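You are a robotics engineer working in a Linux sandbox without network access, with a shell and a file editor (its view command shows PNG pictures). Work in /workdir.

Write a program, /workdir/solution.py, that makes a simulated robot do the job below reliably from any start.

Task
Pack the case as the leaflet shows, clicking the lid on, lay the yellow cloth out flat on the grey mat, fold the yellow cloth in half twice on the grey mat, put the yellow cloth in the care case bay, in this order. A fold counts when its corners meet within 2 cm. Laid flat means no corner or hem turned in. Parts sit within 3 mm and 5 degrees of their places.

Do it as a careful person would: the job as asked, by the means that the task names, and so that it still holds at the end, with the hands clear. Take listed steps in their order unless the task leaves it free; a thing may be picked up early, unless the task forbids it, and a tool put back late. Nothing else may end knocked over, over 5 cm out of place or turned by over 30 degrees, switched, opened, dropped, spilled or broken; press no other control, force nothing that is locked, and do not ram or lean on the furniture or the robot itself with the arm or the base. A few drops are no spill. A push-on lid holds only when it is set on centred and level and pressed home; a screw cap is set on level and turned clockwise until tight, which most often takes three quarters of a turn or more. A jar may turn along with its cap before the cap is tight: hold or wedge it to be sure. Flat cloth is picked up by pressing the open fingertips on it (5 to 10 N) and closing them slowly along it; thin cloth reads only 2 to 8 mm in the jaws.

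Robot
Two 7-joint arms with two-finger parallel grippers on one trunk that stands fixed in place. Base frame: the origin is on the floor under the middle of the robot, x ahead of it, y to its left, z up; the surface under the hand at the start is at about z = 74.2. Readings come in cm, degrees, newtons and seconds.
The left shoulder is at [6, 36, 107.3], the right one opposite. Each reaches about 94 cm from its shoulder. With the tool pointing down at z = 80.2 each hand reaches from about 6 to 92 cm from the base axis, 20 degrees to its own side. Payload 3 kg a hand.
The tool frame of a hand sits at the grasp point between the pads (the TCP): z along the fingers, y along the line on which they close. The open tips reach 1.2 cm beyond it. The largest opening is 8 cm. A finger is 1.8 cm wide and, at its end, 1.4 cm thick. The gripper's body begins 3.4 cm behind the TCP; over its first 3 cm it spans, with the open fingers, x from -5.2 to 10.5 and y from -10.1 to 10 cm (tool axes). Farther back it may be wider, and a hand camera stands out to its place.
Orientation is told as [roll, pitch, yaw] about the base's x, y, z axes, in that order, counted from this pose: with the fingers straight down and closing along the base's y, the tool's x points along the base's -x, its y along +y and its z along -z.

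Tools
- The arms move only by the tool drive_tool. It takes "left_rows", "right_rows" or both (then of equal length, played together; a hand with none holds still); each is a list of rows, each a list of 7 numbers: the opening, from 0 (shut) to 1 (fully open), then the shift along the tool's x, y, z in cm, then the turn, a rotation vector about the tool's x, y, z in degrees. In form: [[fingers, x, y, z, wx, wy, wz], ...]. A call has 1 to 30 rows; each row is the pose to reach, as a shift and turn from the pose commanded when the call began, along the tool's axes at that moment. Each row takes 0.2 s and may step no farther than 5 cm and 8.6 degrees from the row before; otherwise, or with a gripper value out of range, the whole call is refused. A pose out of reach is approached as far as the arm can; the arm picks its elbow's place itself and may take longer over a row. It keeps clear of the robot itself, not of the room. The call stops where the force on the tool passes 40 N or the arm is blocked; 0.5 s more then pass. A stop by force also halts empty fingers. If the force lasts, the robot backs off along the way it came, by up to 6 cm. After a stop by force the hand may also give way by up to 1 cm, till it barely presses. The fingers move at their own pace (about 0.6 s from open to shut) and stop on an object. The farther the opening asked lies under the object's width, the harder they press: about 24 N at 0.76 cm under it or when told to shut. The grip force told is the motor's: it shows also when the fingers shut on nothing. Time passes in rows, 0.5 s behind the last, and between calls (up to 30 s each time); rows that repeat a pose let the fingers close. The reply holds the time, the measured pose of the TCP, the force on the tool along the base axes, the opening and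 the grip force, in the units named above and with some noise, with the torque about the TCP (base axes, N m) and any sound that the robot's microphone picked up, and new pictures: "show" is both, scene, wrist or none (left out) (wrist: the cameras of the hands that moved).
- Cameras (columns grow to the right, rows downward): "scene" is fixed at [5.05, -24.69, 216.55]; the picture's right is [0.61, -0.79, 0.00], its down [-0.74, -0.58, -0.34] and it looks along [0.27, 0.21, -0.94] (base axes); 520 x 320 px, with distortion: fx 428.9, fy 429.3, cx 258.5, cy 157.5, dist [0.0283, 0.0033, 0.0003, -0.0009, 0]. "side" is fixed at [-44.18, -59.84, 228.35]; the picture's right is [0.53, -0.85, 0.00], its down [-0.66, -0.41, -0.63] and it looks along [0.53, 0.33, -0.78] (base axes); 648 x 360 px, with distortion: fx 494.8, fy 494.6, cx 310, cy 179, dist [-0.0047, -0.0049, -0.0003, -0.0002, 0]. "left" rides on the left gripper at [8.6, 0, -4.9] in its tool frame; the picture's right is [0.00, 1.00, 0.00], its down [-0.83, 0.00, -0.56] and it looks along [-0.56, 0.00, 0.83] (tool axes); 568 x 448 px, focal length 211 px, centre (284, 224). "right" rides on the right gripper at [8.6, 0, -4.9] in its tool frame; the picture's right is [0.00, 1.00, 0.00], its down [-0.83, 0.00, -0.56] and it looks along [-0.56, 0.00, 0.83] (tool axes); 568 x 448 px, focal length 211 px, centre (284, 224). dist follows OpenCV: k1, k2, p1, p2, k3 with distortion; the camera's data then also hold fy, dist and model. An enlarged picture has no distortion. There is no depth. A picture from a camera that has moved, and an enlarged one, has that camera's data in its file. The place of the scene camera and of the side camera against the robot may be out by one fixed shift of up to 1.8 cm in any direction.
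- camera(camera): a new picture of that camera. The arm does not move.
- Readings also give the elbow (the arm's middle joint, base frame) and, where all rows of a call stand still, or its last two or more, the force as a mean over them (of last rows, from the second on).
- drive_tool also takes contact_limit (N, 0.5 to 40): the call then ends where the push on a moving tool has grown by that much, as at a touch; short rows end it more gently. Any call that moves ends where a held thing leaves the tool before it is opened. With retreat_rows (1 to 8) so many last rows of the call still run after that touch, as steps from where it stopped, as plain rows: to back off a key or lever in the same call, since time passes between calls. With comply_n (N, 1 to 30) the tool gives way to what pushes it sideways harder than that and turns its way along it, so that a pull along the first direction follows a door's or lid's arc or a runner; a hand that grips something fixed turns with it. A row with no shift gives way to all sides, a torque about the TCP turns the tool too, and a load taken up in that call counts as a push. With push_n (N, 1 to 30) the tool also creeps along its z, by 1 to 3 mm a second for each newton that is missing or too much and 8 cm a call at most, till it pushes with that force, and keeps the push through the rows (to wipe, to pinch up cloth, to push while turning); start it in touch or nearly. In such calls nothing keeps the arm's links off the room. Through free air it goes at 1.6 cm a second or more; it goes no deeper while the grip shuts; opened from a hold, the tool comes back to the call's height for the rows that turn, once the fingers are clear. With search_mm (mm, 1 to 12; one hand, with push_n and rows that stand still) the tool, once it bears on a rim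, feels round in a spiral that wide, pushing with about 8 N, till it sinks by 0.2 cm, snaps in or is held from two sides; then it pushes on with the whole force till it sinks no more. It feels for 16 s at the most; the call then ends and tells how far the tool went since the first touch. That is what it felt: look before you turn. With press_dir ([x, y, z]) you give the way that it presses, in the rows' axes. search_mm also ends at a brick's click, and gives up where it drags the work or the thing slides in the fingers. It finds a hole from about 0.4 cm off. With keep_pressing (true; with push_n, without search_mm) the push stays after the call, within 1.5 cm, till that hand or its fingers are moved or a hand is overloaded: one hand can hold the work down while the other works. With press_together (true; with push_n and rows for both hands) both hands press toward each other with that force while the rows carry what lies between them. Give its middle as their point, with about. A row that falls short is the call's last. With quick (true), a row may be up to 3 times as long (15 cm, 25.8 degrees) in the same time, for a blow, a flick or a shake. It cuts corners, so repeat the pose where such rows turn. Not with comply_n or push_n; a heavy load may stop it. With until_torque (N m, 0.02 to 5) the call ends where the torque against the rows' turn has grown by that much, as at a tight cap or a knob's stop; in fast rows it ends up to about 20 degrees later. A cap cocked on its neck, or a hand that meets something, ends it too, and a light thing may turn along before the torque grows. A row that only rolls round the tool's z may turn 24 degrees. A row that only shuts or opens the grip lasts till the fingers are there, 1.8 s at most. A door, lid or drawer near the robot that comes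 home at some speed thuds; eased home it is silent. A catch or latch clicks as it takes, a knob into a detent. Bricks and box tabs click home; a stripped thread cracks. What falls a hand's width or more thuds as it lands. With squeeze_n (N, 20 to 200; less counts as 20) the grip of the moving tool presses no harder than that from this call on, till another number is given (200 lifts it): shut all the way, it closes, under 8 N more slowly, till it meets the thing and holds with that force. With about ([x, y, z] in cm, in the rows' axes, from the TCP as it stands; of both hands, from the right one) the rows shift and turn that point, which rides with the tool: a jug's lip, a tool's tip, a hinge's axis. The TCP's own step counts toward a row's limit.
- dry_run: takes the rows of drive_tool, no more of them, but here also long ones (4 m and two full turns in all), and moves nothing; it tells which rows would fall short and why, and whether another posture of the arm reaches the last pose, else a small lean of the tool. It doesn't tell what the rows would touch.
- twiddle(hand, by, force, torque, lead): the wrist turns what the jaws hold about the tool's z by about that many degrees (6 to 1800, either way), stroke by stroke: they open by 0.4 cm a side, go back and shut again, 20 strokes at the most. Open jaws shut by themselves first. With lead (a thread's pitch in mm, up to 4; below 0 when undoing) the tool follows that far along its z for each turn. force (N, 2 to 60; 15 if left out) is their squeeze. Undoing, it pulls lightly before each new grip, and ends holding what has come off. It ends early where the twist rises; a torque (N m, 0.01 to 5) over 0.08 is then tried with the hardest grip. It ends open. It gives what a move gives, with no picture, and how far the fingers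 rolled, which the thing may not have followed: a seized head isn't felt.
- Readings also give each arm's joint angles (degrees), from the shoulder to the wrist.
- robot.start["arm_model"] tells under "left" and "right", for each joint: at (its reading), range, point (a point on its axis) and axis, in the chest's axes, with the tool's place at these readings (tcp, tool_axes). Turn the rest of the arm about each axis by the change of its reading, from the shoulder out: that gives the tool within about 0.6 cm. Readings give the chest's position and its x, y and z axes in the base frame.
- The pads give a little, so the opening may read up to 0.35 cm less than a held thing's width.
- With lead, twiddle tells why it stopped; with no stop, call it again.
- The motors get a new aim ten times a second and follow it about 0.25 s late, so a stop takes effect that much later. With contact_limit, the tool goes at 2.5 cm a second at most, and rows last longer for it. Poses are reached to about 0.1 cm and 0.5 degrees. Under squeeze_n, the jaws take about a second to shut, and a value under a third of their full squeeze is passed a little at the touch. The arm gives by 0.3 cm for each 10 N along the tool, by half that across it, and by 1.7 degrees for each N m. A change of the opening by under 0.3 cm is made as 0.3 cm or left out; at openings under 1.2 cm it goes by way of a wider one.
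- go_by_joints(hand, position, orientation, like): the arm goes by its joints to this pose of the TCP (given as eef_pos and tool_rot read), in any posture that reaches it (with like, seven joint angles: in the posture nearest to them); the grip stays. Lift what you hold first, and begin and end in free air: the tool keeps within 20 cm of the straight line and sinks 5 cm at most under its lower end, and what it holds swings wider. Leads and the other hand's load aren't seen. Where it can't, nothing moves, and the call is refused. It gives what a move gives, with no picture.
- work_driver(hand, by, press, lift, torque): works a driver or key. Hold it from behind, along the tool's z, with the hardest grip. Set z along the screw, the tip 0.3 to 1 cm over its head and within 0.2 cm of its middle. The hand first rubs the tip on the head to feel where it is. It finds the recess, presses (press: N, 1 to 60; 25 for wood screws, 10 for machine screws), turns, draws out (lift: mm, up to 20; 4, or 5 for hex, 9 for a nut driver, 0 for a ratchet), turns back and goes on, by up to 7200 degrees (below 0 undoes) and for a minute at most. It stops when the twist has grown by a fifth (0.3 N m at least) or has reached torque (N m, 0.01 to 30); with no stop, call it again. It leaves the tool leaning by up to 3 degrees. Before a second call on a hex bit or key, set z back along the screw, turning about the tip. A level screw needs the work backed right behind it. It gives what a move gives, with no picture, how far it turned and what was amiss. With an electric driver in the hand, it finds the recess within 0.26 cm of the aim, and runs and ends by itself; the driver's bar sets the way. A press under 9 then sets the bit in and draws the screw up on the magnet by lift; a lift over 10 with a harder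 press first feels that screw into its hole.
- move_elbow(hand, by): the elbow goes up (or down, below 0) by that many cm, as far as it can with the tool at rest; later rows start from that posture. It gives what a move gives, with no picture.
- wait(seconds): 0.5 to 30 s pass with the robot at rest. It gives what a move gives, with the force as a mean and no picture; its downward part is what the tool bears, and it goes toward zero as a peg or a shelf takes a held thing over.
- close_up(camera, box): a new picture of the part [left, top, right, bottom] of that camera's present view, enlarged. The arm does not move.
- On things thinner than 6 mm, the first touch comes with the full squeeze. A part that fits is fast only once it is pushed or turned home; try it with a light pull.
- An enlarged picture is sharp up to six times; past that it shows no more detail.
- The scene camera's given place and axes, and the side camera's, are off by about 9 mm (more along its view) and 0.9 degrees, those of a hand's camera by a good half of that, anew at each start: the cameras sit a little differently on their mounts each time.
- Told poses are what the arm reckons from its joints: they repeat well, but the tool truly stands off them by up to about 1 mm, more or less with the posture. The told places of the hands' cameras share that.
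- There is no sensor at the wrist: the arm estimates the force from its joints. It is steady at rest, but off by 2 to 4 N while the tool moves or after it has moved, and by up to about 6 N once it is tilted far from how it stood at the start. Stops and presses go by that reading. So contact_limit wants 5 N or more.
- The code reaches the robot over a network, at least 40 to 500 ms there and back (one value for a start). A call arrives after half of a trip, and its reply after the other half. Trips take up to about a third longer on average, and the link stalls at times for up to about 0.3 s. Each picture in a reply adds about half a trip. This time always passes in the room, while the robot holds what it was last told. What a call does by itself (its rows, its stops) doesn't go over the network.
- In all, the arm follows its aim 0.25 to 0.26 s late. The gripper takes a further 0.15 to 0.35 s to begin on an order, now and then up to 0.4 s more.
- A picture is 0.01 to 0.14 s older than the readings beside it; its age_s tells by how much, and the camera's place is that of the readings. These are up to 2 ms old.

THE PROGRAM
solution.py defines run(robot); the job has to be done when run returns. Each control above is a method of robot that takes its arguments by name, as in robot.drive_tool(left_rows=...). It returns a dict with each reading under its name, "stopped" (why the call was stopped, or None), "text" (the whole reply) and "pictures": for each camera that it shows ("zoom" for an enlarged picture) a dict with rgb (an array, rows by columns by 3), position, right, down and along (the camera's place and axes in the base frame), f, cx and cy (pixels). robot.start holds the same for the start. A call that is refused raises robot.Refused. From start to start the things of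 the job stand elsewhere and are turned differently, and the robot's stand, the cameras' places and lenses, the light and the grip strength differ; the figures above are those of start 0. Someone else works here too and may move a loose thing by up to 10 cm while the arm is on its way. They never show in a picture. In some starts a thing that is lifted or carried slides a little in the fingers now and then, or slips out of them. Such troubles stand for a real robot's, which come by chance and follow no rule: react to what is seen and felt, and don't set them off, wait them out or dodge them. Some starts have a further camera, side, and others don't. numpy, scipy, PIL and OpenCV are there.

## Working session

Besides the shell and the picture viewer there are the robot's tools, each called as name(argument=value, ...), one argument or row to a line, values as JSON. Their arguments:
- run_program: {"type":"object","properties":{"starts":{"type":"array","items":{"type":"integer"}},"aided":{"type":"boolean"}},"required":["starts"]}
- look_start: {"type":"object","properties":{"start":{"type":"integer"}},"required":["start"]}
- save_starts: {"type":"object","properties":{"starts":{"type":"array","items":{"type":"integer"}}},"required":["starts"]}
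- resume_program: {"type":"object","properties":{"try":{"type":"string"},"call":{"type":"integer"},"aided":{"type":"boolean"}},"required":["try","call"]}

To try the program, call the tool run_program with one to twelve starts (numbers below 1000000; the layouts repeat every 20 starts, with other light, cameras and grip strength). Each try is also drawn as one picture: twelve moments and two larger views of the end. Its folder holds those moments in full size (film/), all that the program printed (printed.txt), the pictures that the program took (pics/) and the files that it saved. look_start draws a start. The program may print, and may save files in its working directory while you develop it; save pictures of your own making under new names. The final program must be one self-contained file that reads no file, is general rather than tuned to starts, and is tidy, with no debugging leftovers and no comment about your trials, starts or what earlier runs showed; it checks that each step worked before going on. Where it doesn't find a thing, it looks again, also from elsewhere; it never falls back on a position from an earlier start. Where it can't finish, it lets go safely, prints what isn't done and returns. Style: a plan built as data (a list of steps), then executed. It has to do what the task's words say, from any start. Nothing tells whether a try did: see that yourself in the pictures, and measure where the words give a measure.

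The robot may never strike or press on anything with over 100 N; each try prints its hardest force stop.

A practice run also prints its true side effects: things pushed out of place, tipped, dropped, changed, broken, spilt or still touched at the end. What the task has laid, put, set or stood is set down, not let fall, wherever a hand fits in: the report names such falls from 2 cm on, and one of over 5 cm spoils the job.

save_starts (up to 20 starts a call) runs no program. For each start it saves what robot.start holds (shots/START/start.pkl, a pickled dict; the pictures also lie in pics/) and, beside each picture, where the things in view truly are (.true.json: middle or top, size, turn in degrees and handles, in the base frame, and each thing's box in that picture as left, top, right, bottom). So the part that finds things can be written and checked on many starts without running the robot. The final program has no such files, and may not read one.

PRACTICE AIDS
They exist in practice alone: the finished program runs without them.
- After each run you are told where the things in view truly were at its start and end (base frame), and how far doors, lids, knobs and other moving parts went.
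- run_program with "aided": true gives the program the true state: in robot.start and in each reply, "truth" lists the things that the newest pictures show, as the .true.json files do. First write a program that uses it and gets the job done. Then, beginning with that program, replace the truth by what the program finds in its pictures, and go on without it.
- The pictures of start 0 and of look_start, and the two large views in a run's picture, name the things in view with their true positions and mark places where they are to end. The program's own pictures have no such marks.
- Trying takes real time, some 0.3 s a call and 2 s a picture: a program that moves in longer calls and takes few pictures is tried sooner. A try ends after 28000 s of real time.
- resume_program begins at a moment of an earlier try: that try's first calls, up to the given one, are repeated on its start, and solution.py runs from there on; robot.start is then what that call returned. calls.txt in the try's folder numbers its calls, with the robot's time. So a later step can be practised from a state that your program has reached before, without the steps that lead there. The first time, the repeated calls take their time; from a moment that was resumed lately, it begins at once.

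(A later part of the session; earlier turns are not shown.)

```bash
cd /workdir && cat src/s60_cloth_hands.py src/s70_spread.py
```

```text
# ---------------------------------------------------------------- the job: handling cloth

CLOTH_SIDE = 29.4
GATHER = 5.0  # opening from which the fingers gather flat cloth


def tilted(place, axis, degrees):
    """The pose leant about a level axis through the TCP."""
    axes = turn(degrees * at(axis, 0.0)) @ attitude(*place[3:])
    roll, pitch, yaw = Rotation.from_matrix(axes @ attitude()).as_euler("xyz", degrees=True)
    return pose(place, place[2], place[3] + wrap(yaw - place[3]), pitch, roll)


class Draper:
    """Looks at the cloth, and pinches, slides, carries and lays it."""

    def __init__(self, bench):
        self.bench, self.rig = bench, bench.rig
        self.last_seen = None

    # looking

    def outline_from(self, hand, centre, height, radius, yaw=0.0, pitch=24.0):
        bench = self.bench
        picture = bench.view(hand, at(centre, bench.table), height, yaw, pitch, radius, straight_down=True)
        outline = Outline(picture, centre, bench.floor_at(centre) + 0.2, radius + 10)
        shown(picture, outline)
        return outline

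    def survey(self, radius=26.0):
        """The cloth's whole outline, from right above it."""
        bench = self.bench
        others = [bench.mat.world(2.0, left) for left in (30, 0, -28)]
        centre = others.pop(0) if self.last_seen is None else self.last_seen
        outline = None
        for attempt in range(7):
            hand = "left" if centre[1] > bench.mat.origin[1] + 12 else "right"
            try:
                outline = self.outline_from(hand, centre, 42, radius, -40 * SIDE[hand] * (attempt // 2 % 2))
            except Trouble:
                if not others:
                    break
                centre = others.pop(0)
            else:
                if outline.whole and np.linalg.norm(outline.centre - centre) < 7:
                    break
                centre = outline.centre
            radius = 36.0
        if outline is None:
            raise Trouble("the cloth was not found")
        self.last_seen = outline.centre
        return outline

    # poses

    def aloft(self, hand, xy, height, yaw, splay=0.0):
        """The pose this high over the mat, as upright as the arm's reach allows, or splayed to the hand's own side."""
        z = self.bench.mat_top + height
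        place = tilted(pose(xy, z, yaw), (-SIDE[hand], 0.0), splay)
        wrist = place[:3] - WRIST * attitude(*place[3:])[:, 2]
        outward = wrist[:2] - self.rig.shoulder[hand]
        distance = np.linalg.norm(outward)
        reach = np.sqrt((REACH + 1) ** 2 - max(wrist[2] - self.rig.shoulder_height, 12) ** 2)
        lean = np.arcsin(np.clip((np.clip(distance, NEAREST, reach) - distance) / WRIST, -0.8, 0.8))
        return tilted(place, left_of(unit(outward)), np.degrees(lean))

    def touching(self, hand, xy, yaw, pitch=None):
        """The pose with both fingertips on the surface at xy; by default as upright as the arm's reach allows."""
        pitch = np.clip(self.rig.lean(hand, xy, yaw), -30, 35) if pitch is None else pitch
        slant = np.radians(pitch)
        return pose(xy, self.bench.floor_at(xy) + TIP * np.cos(slant) + 0.9 * abs(np.sin(slant)), yaw, pitch)

    def can_touch(self, hand, xy, yaw):
        """Whether the hand gets there, clear of the case's walls and of the parts in it."""
        bench, rig = self.bench, self.rig
        here = Frame(np.asarray(xy[:2]), yaw)
        ahead, aside = np.abs(here.local(bench.case_walls())).T
        near = [min(gap_to_box(here.local(foot), part.radius, (-3.6, 3.6), (-10.1, 10.1)),
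                    gap_to_box(here.local(foot), part.radius, (-10.5, 5.2), (-3.5, 3.5)))
                for part, foot in bench.feet.items() if foot[2] + part.height > bench.floor_at(xy) + 4.2]
        return (-30 < rig.lean(hand, xy, yaw) < 35 and abs(yaw - rig.easy_yaw(hand, xy)) < 150 and min(near, default=9) > 0.2
                and not np.any((ahead < 1.5) & (aside < GATHER / 2 + 2.2)))

    # handling

    def press(self, touches, opening):
        """Sets the fingertips down in these poses, lightly."""
        bench, rig = self.bench, self.rig
        hovers = {hand: raised(touch, bench.table + 12) for hand, touch in touches.items()}
        for hand, hover in hovers.items():
            rig.opening[hand] = opening
            if np.abs(rig.pose(hand) - hover)[[0, 1, 3]].max() > 8:
                if len(touches) == 1:
                    bench.give_room(hand, hover)
                bench.fly(hand, hover + np.r_[0, 8 * SIDE[hand] * (len(touches) - 1), 0, 0, 0, 0])
        rig.move({hand: [raised(touch, rig.pose(hand)[2]), raised(touch, touch[2] + 1.8)] for hand, touch in touches.items()})
        rig.move({hand: [raised(touch, touch[2] + 0.35)] for hand, touch in touches.items()}, step=0.3, rest=1, contact_limit=8)
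        rig.play({hand: [rig.pose(hand)] * 5 for hand in touches}, push_n=4)
        note("press", *[(hand[0], touch[[0, 1, 3, 4]], (rig.pose(hand) - touch)[:3], rig.force(hand)[2]) for hand, touch in touches.items()])

    def rise(self, hands, by, **options):
        self.rig.move({hand: [raised(self.rig.pose(hand), self.rig.pose(hand)[2] + by)] for hand in hands}, **options)

    def holds(self):
        """Whether the cloth is still in all hands that had it."""
        lost = {hand for hand in self.bench.holding if self.rig.width(hand) < 0.08}
        if lost:
            note("CLOTH LOST", lost, [self.rig.pose(hand)[:3] for hand in lost])
        self.bench.holding -= lost
        return not lost

    def pinch(self, touches, opening=GATHER, astride=False):
        """Presses the open fingertips on the cloth and closes them along it. True if all these hands then hold it.

        Fingers that stand `astride` the cloth close just over the ground instead, and take all its layers.
        """
        rig = self.rig
        self.press(touches, opening)
        openings = [*np.linspace(opening, 1.3, 7), 1.3, 1.3]
        if astride:
            self.rise(touches, 0.14)
            rig.close_along(touches, openings)
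        else:
            rig.close_along(touches, openings, push_n=7)
        for hand in touches:
            rig.opening[hand] = 0.0
        self.rise(touches, 0.0 if astride else 0.12, rest=4)
        self.rise(touches, 0.8, step=1.0, rest=2)
        rig.play({hand: [rig.pose(hand)] * 2 for hand in touches})
        note("pinch", [(hand, rig.width(hand)) for hand in touches]); cloth_note("   pinched")
        self.bench.holding |= set(touches)
        return self.holds()

    def slide(self, touches, ends, opening=0.0, push=5):
        """Presses the fingertips on the cloth and draws its top layer along to these places."""
        rig = self.rig
        self.press(touches, opening)
        rig.move({hand: [np.r_[ends[hand], rig.pose(hand)[2:]]] for hand in touches}, step=0.7, rest=1, push_n=push)
        self.rise(touches, 6.0, step=2.5)

    def carry(self, *stations, step=3.0):
        """Takes the hands that hold the cloth through these stations. False once one of them has lost it."""
        for station in stations:
            for _ in range(3):
                stopped = self.rig.move({hand: [place] for hand, place in station.items()}, step=step, smooth=True, rest=1)
                if not self.holds():
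                    return False
                if not stopped:
                    break
        return True

    def drape(self, station, length, drag=3.0, low=TIP + 1.0):
        """Lets the cloth hang, and lays it down trailing behind the hands.

        `station(short, height)` gives the hands' poses that far short of where they end.
        `length` is how far the cloth hangs below the TCP.
        """
        run = length - 2.2 + drag
        if not self.carry(station(run, length + 3.5)):
            return False
        self.rig.play({hand: [self.rig.pose(hand)] * 3 for hand in self.bench.holding})
        cloth_note("   hung"); note("   ", [(self.rig.width(h), self.rig.force(h)) for h in self.bench.holding])
        return self.carry(station(run - 2.0, length), station(4.0, low + 3.0), station(0.0, low), step=2.5)

    def release(self, hands=None, opening=4.0):
        hands = list(self.bench.holding if hands is None else hands)
        if hands:
            self.rig.set_opening(hands, opening)
            self.bench.holding -= set(hands)
            self.rise(hands, 8.0, step=2.0)

# ---------------------------------------------------------------- the job: laying the cloth out flat

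INSET = 2.4  # how far from its tip a corner is pinched


class Spreader:
    """Opens the cloth up and lays it out on the mat.

    Cloth that is drawn over the table trails its farthest corner, flat and alone. That gives one corner;
    held there and near the opposite one, it trails a neighbouring one. Held by two neighbours, it is laid out and smoothed.
    """

    def __init__(self, draper):
        self.draper, self.bench, self.rig = draper, draper.bench, draper.rig
        self.chance = np.random.default_rng(0)
        self.setbacks = 0

    @property
    def middle(self):
        """Where the middle of the flat cloth belongs: on the mat, a little away from the case."""
        return self.bench.mat.world(0.0, 1.2)

    @property
    def open_ground(self):
        """A place beside the case and before the leaflet that both hands reach well."""
        x, y = self.bench.mat.origin
        return np.array([np.clip(50, x - 10, x + 4), np.clip(-2, y + 10, y + 20)])

    # judging

    def lies_flat(self, outline):
        """Whether the outline is a square on the mat, with whole corners and straight hems."""
        corners = outline.corners()
        pairs = list(zip(corners, corners[1:] + corners[:1]))
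        sides = [np.linalg.norm(a.xy - b.xy) for a, b in pairs]
        bends = [outline.bend(a, b) for a, b in pairs]
        out = np.abs(self.bench.mat.local([corner.xy for corner in corners])).max()
        note("flat?", outline.area, np.array(sides), np.array([c.flaw for c in corners]), np.array(bends), out)
        return (outline.whole and outline.area > 0.975 * CLOTH_SIDE ** 2 and min(sides) > CLOTH_SIDE - 0.8
                and max(corner.flaw for corner in corners) < 1 and max(bends) < 0.8 and out < MAT_SIDE / 2 - 0.3)

    def best_hem(self, outline):
        """The cleaner of the near and the far hem, as (flaw, its side, its corner for each hand)."""
        near_right, far_right, far_left, near_left = outline.corners()
        hems = []
        for way, right, left in ((-1, near_right, near_left), (1, far_right, far_left)):
            across = left.xy - right.xy
            flaw = max(right.flaw, left.flaw, (CLOTH_SIDE - np.linalg.norm(across)) / 2.5, abs(bearing(across) - 90) / 30)
            hems.append((flaw, way, {"left": left, "right": right}))
        return min(hems, key=lambda hem: hem[0])

    # steps

    def take(self, hand, xy, outward):
        """Pinches the cloth at xy, closing along `outward`, the bearing from there to its edge."""
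        for yaw in self.rig.wrist_yaw(hand, xy, outward - 90 * SIDE[hand] + np.array([0, 180, 90, -90])):
            if self.draper.can_touch(hand, xy, yaw):
                return self.draper.pinch({hand: self.draper.touching(hand, xy, yaw)})
        return False

    def take_likeliest_corner(self, outline):
        """Pinches the tip of the heap that looks most like a corner, with the left hand if that reaches it."""
        spots = [(min(tip.flaw, 3.0), tip.xy + INSET * tip.inward, bearing(-tip.inward)) for tip in outline.tips()]
        spots.append((4.0, outline.centre, 0.0))
        choices = [(flaw + self.chance.uniform(0, self.setbacks) + 10 * (hand == "right"), hand, xy, outward)
                   for flaw, xy, outward in spots for hand in HANDS
                   if any(self.draper.can_touch(hand, xy, yaw) for yaw in self.rig.wrist_yaw(hand, xy, outward + np.arange(0, 360, 90)))]
        if not choices:
            raise Trouble("the cloth lies out of reach")
        return self.take(*min(choices, key=lambda choice: choice[0])[1:])

    def trail_out(self, hand):
        """Hangs the cloth from one hand and lays it along the open ground, toward the left."""
        draper = self.draper
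        end = self.open_ground + [0, 24 if hand == "left" else 20]
        yaw = 0.0 if hand == "left" else 60.0
        self.bench.give_room(hand, end)
        start = self.rig.pose(hand)
        draper.last_seen = start[:2]
        if not draper.carry({hand: draper.aloft(hand, start[:2], max(start[2] - self.bench.mat_top, 30), start[3])}):
            return False
        draper.last_seen = self.open_ground + [0, 10]
        return (draper.drape(lambda short, height: {hand: draper.aloft(hand, end - [0, short], height, yaw)}, 40, 5, 4.0)
                and draper.carry({hand: draper.aloft(hand, end - [0, 2.5], 3.0, yaw)}))

    @staticmethod
    def trailing_corner(outline, way):
        """The point that reaches farthest along the bearing `way`, and the bearing in which it points."""
        tip = outline.tip(int(np.argmax(outline.points @ heading(way))))
        note("trailing", tip.xy, tip.angle, tip.crooked, true_corner(tip.xy))
        return tip.xy, way + np.clip(wrap(bearing(-tip.inward) - way), -50, 50)

    def look_behind(self, expected, yaw):
        """The outline of the trailing end, as the free right hand sees it; None if there is no cloth."""
        try:
            return self.draper.outline_from("right", expected, 27, 17, yaw)
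        except Trouble:
            return None

    def take_across(self):
        """With the cloth in one hand: gets a corner into the left hand, and a hem near the opposite corner into the right."""
        draper, rig = self.draper, self.rig
        for _ in range(4):
            hand, = self.bench.holding
            if not self.trail_out(hand):
                return False
            outline = self.look_behind(self.open_ground - [0, 11], 30) if hand == "left" else None
            if outline:
                corner, outward = self.trailing_corner(outline, -90)
                note("   length", np.linalg.norm(corner - rig.pose("left")[:2]))
                if np.linalg.norm(corner - rig.pose("left")[:2]) > 32.0:
                    hems = [outline.edge(outline.stretch(outline.nearest(corner), way, way)[0], 2.5) for way in (-6.5, 6.5)]
                    hem, inward = max(hems, key=lambda side: side[1][1])
                    return self.take("right", hem + 1.6 * inward, bearing(-inward) / 2 + outward / 2)
            draper.release()
            corner, outward = self.trailing_corner(draper.survey(), -90)
            if not self.take("left", corner - INSET * heading(outward), outward):
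                return False
        return False

    def take_neighbour(self):
        """Lays the cloth down toward the robot, and moves the right hand's hold to the corner that then trails."""
        draper, rig = self.draper, self.rig
        span = np.linalg.norm((rig.pose("left") - rig.pose("right"))[:2]) + 0.5
        end = np.array([max(self.bench.mat.origin[0] - 16, 33), self.open_ground[1]])
        if not self.lay(end, -1, span, 25.0, 3.0, 0.0):
            return False
        draper.release(["right"])
        if not draper.carry({"left": draper.aloft("left", rig.pose("left")[:2] + [1.0, -1.0], 2.5, rig.pose("left")[3])}):
            return False
        for inset in (INSET, INSET + 1.2):
            outline = self.look_behind(end + [19, -3], 45)
            if not outline:
                return False
            corner, outward = self.trailing_corner(outline, 0)
            spot = corner - inset * heading(outward)
            note("   apart", np.linalg.norm(spot - rig.pose("left")[:2]))
            if np.linalg.norm(spot - rig.pose("left")[:2]) < 19:
                return False
            if self.take("right", spot, outward):
                return True
        return False

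    def lay(self, end, way, span, length, drag, toe):
        """Hangs the cloth between both hands and lays it down along x, the hands ending on either side of `end`."""
        draper, rig = self.draper, self.rig

        def station(short, height):
            return {hand: draper.aloft(hand, end + [-way * short, SIDE[hand] * span / 2], height, -toe * way * SIDE[hand])
                    for hand in HANDS}

        draper.last_seen = end - [way * length / 2, 0]
        middle, across = (rig.pose("left") + rig.pose("right"))[:2] / 2, unit((rig.pose("left") - rig.pose("right"))[:2])
        lifted = {hand: draper.aloft(hand, middle + SIDE[hand] * span / 2 * across, 18, rig.pose(hand)[3]) for hand in HANDS}
        return draper.carry(lifted) and draper.drape(station, length, drag)

    def lay_out(self, way, span):
        """Lays the cloth, held by two neighbouring corners, out on the mat."""
        return self.lay(self.middle + [12.0 if way > 0 else -13.5, 0], way, span, CLOTH_SIDE - 2.0, 3.5, 45.0)

    def open_up(self, outline):
        """From any heap to the cloth lying roughly open on the mat. False if a step fails."""
        return (self.take_likeliest_corner(outline) and self.take_across() and self.take_neighbour()
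                and self.bench.holding == set(HANDS) and self.lay_out(1, 23.0))

    def lay_again(self, way, corners):
        """Takes the cloth by the corners of one hem and lays it out once more."""
        spots = {hand: (tip.xy + INSET * tip.inward, self.rig.wrist_yaw(hand, tip.xy, bearing(-tip.inward) - 90 * SIDE[hand]))
                 for hand, tip in corners.items()}
        span = np.linalg.norm(spots["left"][0] - spots["right"][0]) - 0.5
        return (all(self.draper.can_touch(hand, *spot) for hand, spot in spots.items())
                and self.draper.pinch({hand: self.draper.touching(hand, *spot) for hand, spot in spots.items()})
                and self.lay_out(way, span))

    def smooth(self, way, corners, beyond):
        """Draws the corners of one hem apart, and to `beyond` past their places. The opposite hem unrolls behind."""
        inset = 1.9
        ends = {hand: self.middle + (CLOTH_SIDE / 2 - inset) * np.array([way, SIDE[hand]]) + [way * beyond, 0.3 * SIDE[hand]]
                for hand in HANDS}
        starts = {hand: tip.xy - inset * np.array([way, SIDE[hand]]) for hand, tip in corners.items()}
        for hand in HANDS:
            ends[hand][0] = way * max(way * ends[hand][0], way * starts[hand][0] + 1.0)
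        pitch = {hand: max((self.rig.lean(hand, xy[hand], 0.0) for xy in (starts, ends)), key=abs) for hand in HANDS}
        self.draper.slide({hand: self.draper.touching(hand, starts[hand], 0.0, pitch[hand]) for hand in HANDS}, ends)
        self.draper.last_seen = self.middle

    def put_down(self):
        """After a step that failed: lays down what is still held, and lets go."""
        draper = self.draper
        if len(self.bench.holding) == 1 and self.rig.pose(*self.bench.holding)[2] > self.bench.table + 6 or self.bench.holding == {"right"}:
            self.trail_out(*self.bench.holding)
        draper.release()

    def spread(self):
        """Lays the cloth out flat on the mat, and gives its outline."""
        draper = self.draper
        smoothed = laid_again = 0
        for _ in range(24):
            outline = draper.survey()
            cloth_note("spread")
            if self.lies_flat(outline) and smoothed:
                return outline
            flaw, way, corners = self.best_hem(outline)
            share = outline.area / CLOTH_SIDE ** 2
            placed = np.abs(outline.centre - self.middle).max() < 7
            note("   hem", flaw, way, share, smoothed, laid_again)
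            if share > 0.88 and flaw < 1.5 and placed and smoothed < 4:
                if smoothed % 2:
                    way = -last_way
                    near_right, far_right, far_left, near_left = outline.corners()
                    corners = {"left": far_left, "right": far_right} if way > 0 else {"left": near_left, "right": near_right}
                self.smooth(way, corners, 0.0 if smoothed % 2 else 2.5)
                smoothed, last_way = smoothed + 1, way
                continue
            smoothed = 0
            if share > 0.62 and flaw < 1.2 and laid_again < 2:
                laid_again += 1
                done = self.lay_again(way, corners)
            else:
                laid_again = 0
                done = self.open_up(outline)
            if not done:
                note("step failed")
                self.setbacks += 1
                self.put_down()
            draper.release()
        raise Trouble("the cloth could not be laid out flat")
```

```bash
cd /workdir && cat src/s80_fold.py
```

```text
# ---------------------------------------------------------------- the job: folding and stowing the cloth

TUNE = dict(bare=1.55, enough=1.05, cover=0.5, fold_in=0.5, splay=13.0, drag=3.5, roll=0.0, low=TIP + 1.2, depth=2.5, letgo=3.0, nudge=0.0)


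class Folder:
    """Folds the cloth by lifting it along its middle line and laying it down with both halves trailing."""

    def __init__(self, draper):
        self.draper, self.bench, self.rig = draper, draper.bench, draper.rig

    def lay_folded(self, end, way, yaws, splay=0.0, drag=3.0, low=TIP + 1.0, roll=0.0):
        """Lays the cloth down along `way`, the fold line between the hands ending at `end`."""
        draper, rig = self.draper, self.rig
        apart = (rig.pose("left") - rig.pose("right"))[:2]
        offset = left_of(way) * np.sign(apart @ left_of(way)) * np.linalg.norm(apart) / 2

        def station(short, height):
            return {hand: tilted(draper.aloft(hand, end - short * way + SIDE[hand] * offset, height, yaws[hand], splay),
                                 left_of(way), roll * (short < 5)) for hand in HANDS}

        draper.last_seen = end - way * CLOTH_SIDE / 4
        if not (draper.carry(station(CLOTH_SIDE / 3, 10.0)) and draper.drape(station, CLOTH_SIDE / 2, drag, low)):
            return False
        cloth_note("   laid")
        draper.release()
        return True

    def fold_once(self, outline):
        """Folds the flat cloth to a strip that runs along x, open to the left."""
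        draper = self.draper
        near_right, far_right, far_left, near_left = (corner.xy for corner in outline.corners())
        touches = {}
        for hand, ends in (("left", near_right + near_left), ("right", far_right + far_left)):
            edge, inward = outline.edge(ends / 2)
            touches[hand] = draper.touching(hand, edge + 1.3 * inward, wrap(bearing(inward), 180))
        return draper.pinch(touches) and self.lay_folded(self.bench.mat.world(0.0, -2.5), heading(-90), {"left": 0, "right": 0})

    def bare_lower_hem(self, hem, inward):
        """Fingertips drag only the layer that they touch, so the upper hem is slid a little off the lower one."""
        draper, z = self.draper, self.bench.mat_top + 0.15
        yaw, spring, bared, shift = bearing(inward), 0.4, 0.0, 0.0
        for attempt in range(4):
            picture = self.bench.view("left", at(hem, z), 13, yaw, 10, 6, straight_down=True)
            before, hem = hem, Outline(picture, hem, z, 8).edge(hem)[0]
            seen = bared_width(picture, hem, inward, z)
            bared = max(bared + shift - spring - (hem - before) @ inward, 0.0) if seen is None else seen
            cloth_note("   bared %.2f %.2f" % (shift, bared))
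            if bared > TUNE["enough"] or attempt == 3:
                return hem
            shift, start = TUNE["bare"] - bared + spring, hem + (2.2 + bared) * inward
            draper.slide({"left": draper.touching("left", start, yaw)}, {"left": start + shift * inward}, GATHER)

    def fold_again(self, outline):
        """Folds the strip to a packet that is open toward the robot and to the left."""
        draper = self.draper
        near_right, far_right, far_left, near_left = (corner.xy for corner in outline.corners())
        hem, inward = outline.edge((near_left + far_left) / 2)
        back, across = outline.edge((near_right + far_right) / 2)
        hem = self.bare_lower_hem(hem, inward)
        splay = TUNE["splay"]
        heel = 0.9 * np.cos(np.radians(splay)) - TIP * np.sin(np.radians(splay))
        touches = {"left": draper.touching("left", hem + (TUNE["cover"] + heel) * inward, bearing(inward), -splay),
                   "right": draper.touching("right", back + (TUNE["fold_in"] + heel) * across, bearing(across), -splay)}
        return draper.pinch(touches) and self.lay_folded(self.bench.mat.world(4.5, 3.0), heading(0), {"left": -90, "right": 90},
                                                         splay, TUNE["drag"], TUNE["low"], TUNE["roll"])

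    @staticmethod
    def free_corner(outline):
        """Where the packet's two open sides meet, and the way out along its diagonal."""
        box = outline.box()
        near = box.local(outline.points[np.linalg.norm(outline.points - outline.corners()[3].xy, axis=1) < 6.0])
        return box.world(near[:, 0].min(), near[:, 1].max()), heading(box.yaw + 135)

    def square_up(self, outline, depth):
        """Takes the packet's four free corners between the open fingers, just over the ground, and nudges them flush."""
        draper, rig, opening = self.draper, self.rig, 4.0
        corner, outward = self.free_corner(outline)
        contact = corner - (opening / 2 - 0.9) * outward
        yaw = rig.wrist_yaw("right", contact, bearing(outward))
        ahead = contact - depth * outward
        pitch = max((np.clip(rig.lean("right", xy, yaw), -30, 35) for xy in (contact + outward, ahead)), key=abs)
        start, end = (draper.touching("right", xy, yaw, pitch) + [0, 0, 0.15, 0, 0, 0] for xy in (contact + 0.8 * outward, ahead))
        rig.opening["right"] = opening
        self.bench.fly("right", raised(start, self.bench.table + 6))
        rig.go("right", start, step=0.5, rest=1, contact_limit=8)
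        rig.go("right", end, step=0.5, rest=1)
        rig.go("right", start + 0.3 * (end - start), step=1.0, rest=1)
        draper.rise(["right"], 6.0, step=2.0)
        cloth_note("   squared")

    def stow(self, outline):
        """Takes the packet by its four free corners and lays it into the bay, the same way up."""
        draper, bench, rig = self.draper, self.bench, self.rig
        corner, outward = self.free_corner(outline)
        depth = TUNE["depth"]
        if not draper.pinch({"right": draper.touching("right", corner - depth * outward, bearing(outward))}, 2 * depth + 2.4, True):
            return False
        way, length = heading(bench.case.yaw + 135), 18.5
        start, end = rig.pose("right"), bench.case.world(-9.0, 5.2)

        def arc(place, way, angle, tow):
            short = length * (1 - np.sin(np.radians(angle))) + tow * (1 - angle / 84)
            return draper.aloft("right", place - short * way, length * np.cos(np.radians(angle)) + 0.1, bearing(way) % 360)

        draper.last_seen = bench.mat.origin
        up = [arc(start[:2], outward, angle, -2.0) for angle in (75, 60, 45, 30, 15)]
        down = [arc(end, way, angle, 0.0) for angle in (10, 20, 32, 45, 60, 72, 84)]
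        rig.go("right", *up, raised(up[-1], bench.table + length + 8), step=3.0, smooth=True)
        if not (draper.holds() and draper.carry({"right": raised(down[0], bench.table + length + 8)}, step=2.5)):
            return False
        draper.last_seen = bench.case.world(BAY_MIDDLE, 0.0)
        cloth_note("   aloft")
        rig.go("right", *down, step=1.5, smooth=True, rest=1)
        cloth_note("   laid")
        rig.close_along(["right"], np.linspace(0.8, TUNE["letgo"], 5))
        if TUNE["nudge"]:
            rig.go("right", down[-1] - np.r_[TUNE["nudge"] * way, 0.1, 0, 0, 0], step=0.5, rest=1)
        draper.release(opening=TUNE["letgo"])
        return True
```

run_program(
  starts=[0,1,2,3,4,5,6,7,8,9,10,11],
  aided=true,
)

```text
start 0: the program ran to its end; ended at 924 s after 412 calls; force stops 0; side effects: none; picture: runs/066_start0/film.png
truly, at the start (base frame, cm): polish bottle middle [37.8, 37.2, 78.4], turned -79.0 degrees; wax tin middle [44.9, 41.0, 75.8], turned 169.0 degrees; rouge stick middle [46.4, 23.5, 77.0], turned -100.0 degrees; wax brush middle [54.3, 19.7, 77.8], turned 28.0 degrees; red lid middle [35.2, 18.0, 74.6], turned -126.0 degrees; yellow cloth middle [58.6, 31.5, 75.8], its own corners [[55.6, 42.4, 74.1], [55.5, 33.3, 74.1], [69.1, 23.7, 74.1], [48.5, 27.6, 74.1]], 30% lying open; grey mat top [51.0, -3.5, 74.2], turned -90.0 degrees; care case bay top [44.1, -36.0, 74.6], turned -90.0 degrees; pine care case middle [48.0, -36.0, 75.7], turned -90.0 degrees; leaflet middle [79.4, -28.9, 87.3], turned -107.0 degrees
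truly, at the end (base frame, cm): polish bottle middle [57.9, -27.2, 78.9], turned -79.0 degrees; wax tin middle [58.0, -33.8, 76.4], turned -41.0 degrees; rouge stick middle [58.0, -40.0, 77.6], turned -100.0 degrees; wax brush middle [58.0, -44.8, 78.4], turned 68.0 degrees; red lid middle [58.0, -33.8, 77.9], turned -126.0 degrees; yellow cloth middle [51.5, 16.6, 75.2], its own corners [[53.2, 13.9, 74.3], [50.3, 2.6, 75.0], [40.6, 11.3, 74.6], [51.0, 34.3, 74.7]], 49% lying open; grey mat top [51.0, -3.5, 74.2], turned -90.0 degrees; care case bay top [44.1, -35.9, 74.6], turned -90.0 degrees; pine care case middle [48.0, -35.9, 75.7], turned -90.0 degrees; leaflet middle [79.4, -28.9, 87.3], turned -107.0 degrees
TROUBLE time cap

start 1: the program ran to its end; ended at 859 s after 400 calls; force stops 0; side effects: none; picture: runs/066_start1/film.png
truly, at the start (base frame, cm): polish bottle middle [37.3, 26.9, 78.4], turned 141.0 degrees; wax tin middle [50.1, 24.1, 75.8], turned -174.0 degrees; rouge stick middle [46.9, 15.7, 77.0], turned 0.0 degrees; wax brush middle [57.0, 41.8, 77.8], turned -4.0 degrees; red lid middle [40.0, 19.2, 74.6], turned 136.0 degrees; yellow cloth middle [67.3, 26.6, 75.8], its own corners [[66.8, 38.0, 74.1], [64.7, 29.4, 74.6], [75.9, 17.9, 74.1], [64.2, 23.6, 74.1]], 26% lying open; grey mat top [56.0, -8.5, 74.2], turned -90.0 degrees; care case bay top [49.1, -41.0, 74.6], turned -90.0 degrees; pine care case middle [53.0, -41.0, 75.7], turned -90.0 degrees; leaflet middle [84.9, -26.7, 87.3], turned -100.0 degrees
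truly, at the end (base frame, cm): polish bottle middle [63.1, -32.3, 78.9], turned 141.0 degrees; wax tin middle [63.2, -38.9, 76.4], turned 57.0 degrees; rouge stick middle [63.0, -44.9, 77.6], turned -4.0 degrees; wax brush middle [63.0, -49.8, 78.4], turned -6.0 degrees; red lid middle [63.2, -38.9, 77.9], turned 155.0 degrees; yellow cloth middle [56.0, -7.5, 74.3], its own corners [[70.9, -22.0, 74.4], [70.5, 7.5, 74.7], [41.4, 7.0, 74.3], [41.6, -22.1, 75.1]], 100% lying open; grey mat top [56.0, -8.5, 74.2], turned -90.0 degrees; care case bay top [49.1, -40.8, 74.6], turned -90.0 degrees; leaflet middle [84.9, -26.7, 87.3], turned -100.0 degrees; pine care case middle [53.1, -40.8, 75.7], turned -90.0 degrees
TROUBLE time cap

start 2: the program ran to its end; ended at 841 s after 381 calls; force stops 0; side effects: none; picture: runs/066_start2/film.png
truly, at the start (base frame, cm): polish bottle middle [33.0, 26.7, 78.4], turned -7.0 degrees; wax tin middle [34.6, 38.3, 75.8], turned -123.0 degrees; rouge stick middle [49.3, 21.5, 77.0], turned -122.0 degrees; wax brush middle [46.2, 16.4, 77.8], turned -159.0 degrees; red lid middle [36.5, 18.2, 74.6], turned -36.0 degrees; yellow cloth middle [63.2, 24.0, 75.8], its own corners [[60.5, 36.4, 74.1], [61.2, 26.9, 74.1], [71.1, 18.2, 74.1], [72.2, 18.9, 74.1]], 23% lying open; grey mat top [51.0, -8.5, 74.2], turned -90.0 degrees; care case bay top [44.1, -41.0, 74.6], turned -90.0 degrees; pine care case middle [48.0, -41.0, 75.7], turned -90.0 degrees; leaflet middle [83.3, -40.1, 87.3], turned -98.0 degrees
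truly, at the end (base frame, cm): polish bottle middle [58.0, -32.4, 78.9], turned -7.0 degrees; wax tin middle [58.0, -39.0, 76.4], turned 17.0 degrees; rouge stick middle [57.9, -45.1, 77.6], turned -122.0 degrees; wax brush middle [58.0, -50.0, 78.4], turned 169.0 degrees; red lid middle [58.0, -39.0, 77.9], turned -147.0 degrees; yellow cloth middle [48.4, 11.9, 75.1], its own corners [[47.8, 24.6, 74.1], [49.6, 26.3, 74.1], [50.5, 5.8, 74.3], [44.7, -2.4, 74.3]], 30% lying open; grey mat top [51.0, -8.5, 74.2], turned -90.0 degrees; care case bay top [44.0, -41.0, 74.6], turned -90.0 degrees; pine care case middle [48.0, -41.0, 75.7], turned -90.0 degrees; leaflet middle [83.3, -40.1, 87.3], turned -98.0 degrees
TROUBLE time cap

start 3: the program ran to its end; ended at 890 s after 369 calls; force stops 0; side effects: none; picture: runs/066_start3/film.png
truly, at the start (base frame, cm): polish bottle middle [63.3, 25.2, 78.4], turned -7.0 degrees; wax tin middle [40.9, 22.5, 75.8], turned 0.0 degrees; rouge stick middle [45.1, 37.7, 77.0], turned 1.0 degrees; wax brush middle [51.7, 29.8, 77.8], turned -151.0 degrees; red lid middle [43.5, 30.4, 74.6], turned 31.0 degrees; yellow cloth middle [73.1, 35.9, 75.9], its own corners [[72.0, 48.5, 74.5], [69.4, 39.0, 75.8], [81.6, 27.6, 74.1], [68.7, 32.2, 74.1]], 22% lying open; grey mat top [61.0, 1.5, 74.2], turned -90.0 degrees; care case bay top [54.1, -31.0, 74.6], turned -90.0 degrees; pine care case middle [58.0, -31.0, 75.7], turned -90.0 degrees
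truly, at the end (base frame, cm): polish bottle middle [68.0, -22.4, 78.9], turned -7.0 degrees; wax tin middle [68.1, -29.0, 76.4], turned -10.0 degrees; rouge stick middle [68.0, -35.1, 77.6], turned 4.0 degrees; wax brush middle [68.0, -39.9, 78.4], turned -150.0 degrees; red lid middle [68.1, -29.0, 77.9], turned 35.0 degrees; yellow cloth middle [50.1, 19.7, 75.3], its own corners [[38.8, 16.9, 74.1], [53.7, 33.9, 75.2], [57.2, 14.2, 74.3], [47.4, 5.7, 76.5]], 50% lying open; grey mat top [61.0, 1.5, 74.2], turned -90.0 degrees; care case bay top [54.1, -31.0, 74.6], turned -90.0 degrees; pine care case middle [58.0, -31.0, 75.7], turned -90.0 degrees; leaflet middle [90.8, -20.4, 87.3], turned -90.0 degrees
TROUBLE time cap

start 4: the program ran to its end; ended at 1147 s after 538 calls; force stops 0; side effects: none; picture: runs/066_start4/film.png
truly, at the start (base frame, cm): polish bottle middle [34.4, 31.3, 78.4], turned 97.0 degrees; wax tin middle [31.8, 9.9, 75.8], turned 87.0 degrees; rouge stick middle [53.9, 8.3, 77.0], turned 69.0 degrees; wax brush middle [47.4, 15.8, 77.8], turned -155.0 degrees; red lid middle [39.7, 13.4, 74.6], turned 93.0 degrees; yellow cloth middle [60.4, 19.4, 76.1], its own corners [[56.4, 30.2, 74.1], [56.2, 20.6, 74.6], [70.2, 15.6, 74.1], [53.8, 10.5, 74.1]], 25% lying open; grey mat top [51.0, -13.5, 74.2], turned -90.0 degrees; care case bay top [44.1, -46.0, 74.6], turned -90.0 degrees; pine care case middle [48.0, -46.0, 75.7], turned -90.0 degrees; leaflet middle [80.3, -47.3, 87.3], turned -93.0 degrees
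truly, at the end (base frame, cm): polish bottle middle [58.0, -37.3, 78.9], turned -105.0 degrees; wax tin middle [57.8, -43.9, 76.4], turned 79.0 degrees; rouge stick middle [57.7, -50.0, 77.6], turned 29.0 degrees; wax brush middle [57.6, -54.9, 78.4], turned -161.0 degrees; red lid middle [57.8, -43.9, 77.9], turned 73.0 degrees; yellow cloth middle [52.3, -14.3, 74.4], its own corners [[37.7, -29.0, 74.3], [65.0, -26.3, 75.1], [66.6, 0.7, 74.5], [38.2, -1.7, 75.8]], 95% lying open; grey mat top [51.0, -13.5, 74.2], turned -90.0 degrees; care case bay top [43.9, -45.7, 74.6], turned -91.0 degrees; pine care case middle [47.8, -45.7, 75.7], turned -91.0 degrees; leaflet middle [80.3, -47.3, 87.3], turned -93.0 degrees
TROUBLE time cap

start 5: the program ran to its end; ended at 914 s after 426 calls; force stops 0; side effects: none; picture: runs/066_start5/film.png
truly, at the start (base frame, cm): polish bottle middle [57.5, 39.2, 78.4], turned 156.0 degrees; wax tin middle [51.6, 24.9, 75.8], turned -152.0 degrees; rouge stick middle [54.2, 34.0, 77.0], turned 98.0 degrees; wax brush middle [60.4, 20.5, 77.8], turned -131.0 degrees; red lid middle [42.4, 21.0, 74.6], turned -146.0 degrees; yellow cloth middle [67.4, 28.1, 75.9], its own corners [[64.9, 39.4, 74.1], [64.1, 29.2, 74.1], [77.6, 22.0, 74.1], [59.1, 21.9, 74.8]], 28% lying open; grey mat top [61.0, -3.5, 74.2], turned -90.0 degrees; care case bay top [54.1, -36.0, 74.6], turned -90.0 degrees; pine care case middle [58.0, -36.0, 75.7], turned -90.0 degrees; leaflet middle [93.5, -22.9, 87.3], turned -91.0 degrees
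truly, at the end (base frame, cm): polish bottle middle [68.0, -27.3, 78.9], turned 136.0 degrees; wax tin middle [68.1, -33.9, 76.4], turned -152.0 degrees; rouge stick middle [68.0, -40.0, 77.6], turned 98.0 degrees; wax brush middle [68.0, -45.0, 78.4], turned -162.0 degrees; red lid middle [68.1, -33.9, 77.9], turned -146.0 degrees; yellow cloth middle [51.6, 15.3, 75.0], its own corners [[45.5, 14.5, 74.2], [54.5, -2.9, 76.0], [57.9, 13.4, 74.7], [52.2, 33.2, 74.8]], 66% lying open; grey mat top [61.0, -3.5, 74.2], turned -90.0 degrees; care case bay top [54.1, -36.0, 74.6], turned -90.0 degrees; pine care case middle [58.0, -36.0, 75.7], turned -90.0 degrees; leaflet middle [93.5, -22.9, 87.3], turned -91.0 degrees
TROUBLE time cap

start 6: the program ran to its end; ended at 163 s after 65 calls; force stops 0; side effects: none; picture: runs/066_start6/film.png
truly, at the start (base frame, cm): polish bottle middle [42.7, 40.0, 78.4], turned 128.0 degrees; wax tin middle [53.2, 22.8, 75.8], turned -165.0 degrees; rouge stick middle [52.3, 30.7, 77.0], turned 33.0 degrees; wax brush middle [45.3, 49.5, 77.8], turned 98.0 degrees; red lid middle [44.8, 32.0, 74.6], turned 33.0 degrees; yellow cloth middle [62.5, 35.7, 76.0], its own corners [[59.2, 47.8, 74.4], [59.8, 36.8, 74.3], [73.1, 30.6, 74.1], [53.3, 32.4, 74.1]], 29% lying open; grey mat top [56.0, 1.5, 74.2], turned -90.0 degrees; care case bay top [49.1, -31.0, 74.6], turned -90.0 degrees; pine care case middle [53.0, -31.0, 75.7], turned -90.0 degrees
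truly, at the end (base frame, cm): polish bottle middle [42.7, 40.0, 78.4], turned 128.0 degrees; wax tin middle [53.2, 22.8, 75.8], turned -165.0 degrees; rouge stick middle [52.3, 30.7, 77.0], turned 33.0 degrees; wax brush middle [45.3, 49.5, 77.8], turned 98.0 degrees; red lid middle [44.8, 32.0, 74.6], turned 33.0 degrees; yellow cloth middle [62.5, 35.7, 76.0], its own corners [[59.2, 47.8, 74.4], [59.8, 36.8, 74.3], [73.1, 30.6, 74.1], [53.3, 32.4, 74.1]], 29% lying open; grey mat top [56.0, 1.5, 74.2], turned -90.0 degrees; care case bay top [49.1, -31.0, 74.6], turned -90.0 degrees; pine care case middle [53.0, -31.0, 75.7], turned -90.0 degrees
TROUBLE not found: wax tin

start 7: the program ran to its end; ended at 350 s after 143 calls; force stops 0; side effects: care polish is still touched; picture: runs/066_start7/film.png
truly, at the start (base frame, cm): polish bottle middle [48.6, 26.4, 78.4], turned -12.0 degrees; wax tin middle [39.9, 26.3, 75.8], turned -112.0 degrees; rouge stick middle [38.8, 17.7, 77.0], turned 88.0 degrees; wax brush middle [34.3, 15.6, 77.8], turned 32.0 degrees; red lid middle [45.8, 41.5, 74.6], turned -20.0 degrees; yellow cloth middle [63.3, 24.8, 76.2], its own corners [[57.9, 35.3, 74.1], [60.0, 25.9, 74.9], [75.4, 21.8, 74.1], [55.6, 17.6, 74.1]], 28% lying open; grey mat top [51.0, -8.5, 74.2], turned -90.0 degrees; care case bay top [44.1, -41.0, 74.6], turned -90.0 degrees; leaflet middle [81.9, -17.5, 87.3], turned -88.0 degrees; pine care case middle [48.0, -41.0, 75.7], turned -90.0 degrees
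truly, at the end (base frame, cm): polish bottle middle [41.7, -18.0, 99.0], turned 98.0 degrees; wax tin middle [58.0, -43.7, 76.4], turned -131.0 degrees; rouge stick middle [38.8, 17.7, 77.0], turned 88.0 degrees; wax brush middle [52.9, 5.7, 78.0], turned 15.0 degrees; red lid middle [58.0, -43.7, 77.9], turned -24.0 degrees; yellow cloth middle [63.3, 24.8, 76.2], its own corners [[57.9, 35.3, 74.1], [60.0, 25.9, 74.9], [75.4, 21.8, 74.1], [55.6, 17.6, 74.1]], 28% lying open; grey mat top [51.0, -8.5, 74.2], turned -90.0 degrees; care case bay top [43.9, -44.1, 74.6], turned -97.0 degrees; pine care case middle [47.8, -44.6, 75.7], turned -97.0 degrees; leaflet middle [81.9, -17.5, 87.3], turned -88.0 degrees
TROUBLE not found: polish bottle

start 8: the program ran to its end; ended at 859 s after 414 calls; force stops 0; side effects: none; picture: runs/066_start8/film.png
truly, at the start (base frame, cm): polish bottle middle [39.2, 32.9, 78.4], turned -4.0 degrees; wax tin middle [33.6, 7.4, 75.8], turned 56.0 degrees; rouge stick middle [29.1, 17.1, 77.0], turned -134.0 degrees; wax brush middle [47.7, 32.6, 77.8], turned -133.0 degrees; red lid middle [42.6, 18.6, 74.6], turned -93.0 degrees; yellow cloth middle [57.7, 19.0, 76.3], its own corners [[51.4, 28.2, 74.1], [56.8, 20.8, 74.3], [68.1, 16.8, 74.1], [57.9, 16.8, 81.8]], 21% lying open; grey mat top [46.0, -13.5, 74.2], turned -90.0 degrees; care case bay top [39.1, -46.0, 74.6], turned -90.0 degrees; leaflet middle [77.4, -39.4, 87.3], turned -101.0 degrees; pine care case middle [43.0, -46.0, 75.7], turned -90.0 degrees
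truly, at the end (base frame, cm): polish bottle middle [52.8, -37.9, 78.9], turned -5.0 degrees; wax tin middle [52.7, -44.5, 76.4], turned 55.0 degrees; rouge stick middle [52.7, -50.6, 77.6], turned -134.0 degrees; wax brush middle [52.7, -55.5, 78.4], turned -133.0 degrees; red lid middle [52.7, -44.5, 77.9], turned -94.0 degrees; yellow cloth middle [46.7, -10.9, 74.3], its own corners [[32.9, 4.4, 74.3], [61.1, 1.9, 74.9], [60.6, -26.6, 74.3], [31.6, -25.0, 74.3]], 100% lying open; grey mat top [46.0, -13.5, 74.2], turned -90.0 degrees; care case bay top [38.8, -46.4, 74.6], turned -90.0 degrees; leaflet middle [77.4, -39.4, 87.3], turned -101.0 degrees; pine care case middle [42.8, -46.4, 75.7], turned -90.0 degrees
TROUBLE time cap

start 9: the program ran to its end; ended at 827 s after 386 calls; force stops 1, the hardest at 40 N; side effects: none; picture: runs/066_start9/film.png
truly, at the start (base frame, cm): polish bottle middle [40.4, 23.8, 78.4], turned 100.0 degrees; wax tin middle [47.0, 28.5, 75.8], turned -73.0 degrees; rouge stick middle [34.4, 29.4, 77.0], turned -168.0 degrees; wax brush middle [43.3, 14.0, 77.8], turned 32.0 degrees; red lid middle [34.7, 15.5, 74.6], turned -28.0 degrees; yellow cloth middle [60.4, 25.2, 75.9], its own corners [[56.3, 37.2, 74.6], [55.5, 27.4, 74.9], [69.6, 20.4, 74.1], [68.9, 21.9, 74.1]], 23% lying open; grey mat top [51.0, -8.5, 74.2], turned -90.0 degrees; care case bay top [44.1, -41.0, 74.6], turned -90.0 degrees; leaflet middle [79.9, -34.2, 87.3], turned -104.0 degrees; pine care case middle [48.0, -41.0, 75.7], turned -90.0 degrees
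truly, at the end (base frame, cm): polish bottle middle [58.0, -32.4, 78.9], turned 100.0 degrees; wax tin middle [58.1, -38.9, 76.4], turned 67.0 degrees; rouge stick middle [58.0, -45.0, 77.6], turned -169.0 degrees; wax brush middle [58.0, -49.9, 78.4], turned 31.0 degrees; red lid middle [58.1, -38.9, 77.9], turned -48.0 degrees; yellow cloth middle [48.2, 6.0, 74.9], its own corners [[52.5, 0.1, 74.6], [41.4, -9.8, 74.3], [63.4, 2.9, 75.6], [52.1, 20.6, 74.2]], 62% lying open; grey mat top [51.0, -8.5, 74.2], turned -90.0 degrees; care case bay top [44.1, -41.0, 74.6], turned -90.0 degrees
TROUBLE time cap

start 10: the program ran to its end; ended at 914 s after 375 calls; force stops 0; side effects: none; picture: runs/066_start10/film.png
truly, at the start (base frame, cm): polish bottle middle [42.9, 28.5, 78.4], turned -11.0 degrees; wax tin middle [41.8, 43.3, 75.8], turned 168.0 degrees; rouge stick middle [54.2, 26.8, 77.0], turned -6.0 degrees; wax brush middle [48.2, 45.6, 77.8], turned -148.0 degrees; red lid middle [52.9, 37.8, 74.6], turned 151.0 degrees; yellow cloth middle [62.8, 39.5, 76.1], its own corners [[58.3, 49.4, 74.1], [58.8, 41.5, 74.7], [74.4, 35.2, 74.1], [56.8, 31.3, 74.1]], 26% lying open; grey mat top [56.0, 1.5, 74.2], turned -90.0 degrees; care case bay top [49.1, -31.0, 74.6], turned -90.0 degrees; pine care case middle [53.0, -31.0, 75.7], turned -90.0 degrees; leaflet middle [88.6, -23.1, 87.3], turned -91.0 degrees
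truly, at the end (base frame, cm): polish bottle middle [63.0, -22.4, 78.9], turned -11.0 degrees; wax tin middle [63.1, -29.0, 76.4], turned 168.0 degrees; rouge stick middle [63.0, -35.0, 77.6], turned -27.0 degrees; wax brush middle [63.0, -40.0, 78.4], turned -128.0 degrees; red lid middle [63.1, -29.0, 77.9], turned -159.0 degrees; yellow cloth middle [57.8, 1.1, 74.4], its own corners [[43.7, -13.5, 74.3], [69.1, -9.9, 74.3], [70.6, 15.8, 74.3], [43.8, 13.9, 75.5]], 95% lying open; grey mat top [56.0, 1.5, 74.2], turned -90.0 degrees; care case bay top [49.1, -31.0, 74.6], turned -90.0 degrees; leaflet middle [88.6, -23.1, 87.3], turned -91.0 degrees; pine care case middle [53.0, -31.0, 75.7], turned -90.0 degrees
TROUBLE time cap

start 11: the program ran to its end; ended at 223 s after 103 calls; force stops 0; side effects: none; picture: runs/066_start11/film.png
truly, at the start (base frame, cm): polish bottle middle [40.5, 31.8, 78.4], turned -170.0 degrees; wax tin middle [42.5, 18.3, 75.8], turned 30.0 degrees; rouge stick middle [33.3, 2.8, 77.0], turned -67.0 degrees; wax brush middle [33.2, 15.1, 77.8], turned 154.0 degrees; red lid middle [31.4, 9.0, 74.6], turned -81.0 degrees; yellow cloth middle [51.9, 19.4, 76.1], its own corners [[48.3, 30.5, 74.1], [48.0, 20.4, 75.5], [61.7, 16.5, 74.1], [43.1, 12.5, 74.1]], 27% lying open; grey mat top [46.0, -18.5, 74.2], turned -90.0 degrees; care case bay top [39.1, -51.0, 74.6], turned -90.0 degrees; leaflet middle [80.3, -42.3, 87.3], turned -94.0 degrees; pine care case middle [43.0, -51.0, 75.7], turned -90.0 degrees
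truly, at the end (base frame, cm): polish bottle middle [40.5, 31.8, 78.4], turned -170.0 degrees; wax tin middle [53.0, -49.1, 76.4], turned -112.0 degrees; rouge stick middle [33.3, 2.8, 77.0], turned -67.0 degrees; wax brush middle [33.2, 15.1, 77.8], turned 154.0 degrees; red lid middle [31.4, 9.0, 74.6], turned -81.0 degrees; yellow cloth middle [51.9, 19.4, 76.1], its own corners [[48.3, 30.5, 74.1], [48.0, 20.4, 75.5], [61.7, 16.5, 74.1], [43.1, 12.5, 74.1]], 27% lying open; grey mat top [46.0, -18.5, 74.2], turned -90.0 degrees; care case bay top [39.1, -51.0, 74.6], turned -90.0 degrees; pine care case middle [43.0, -51.0, 75.7], turned -90.0 degrees
TROUBLE not found: wax tin
```

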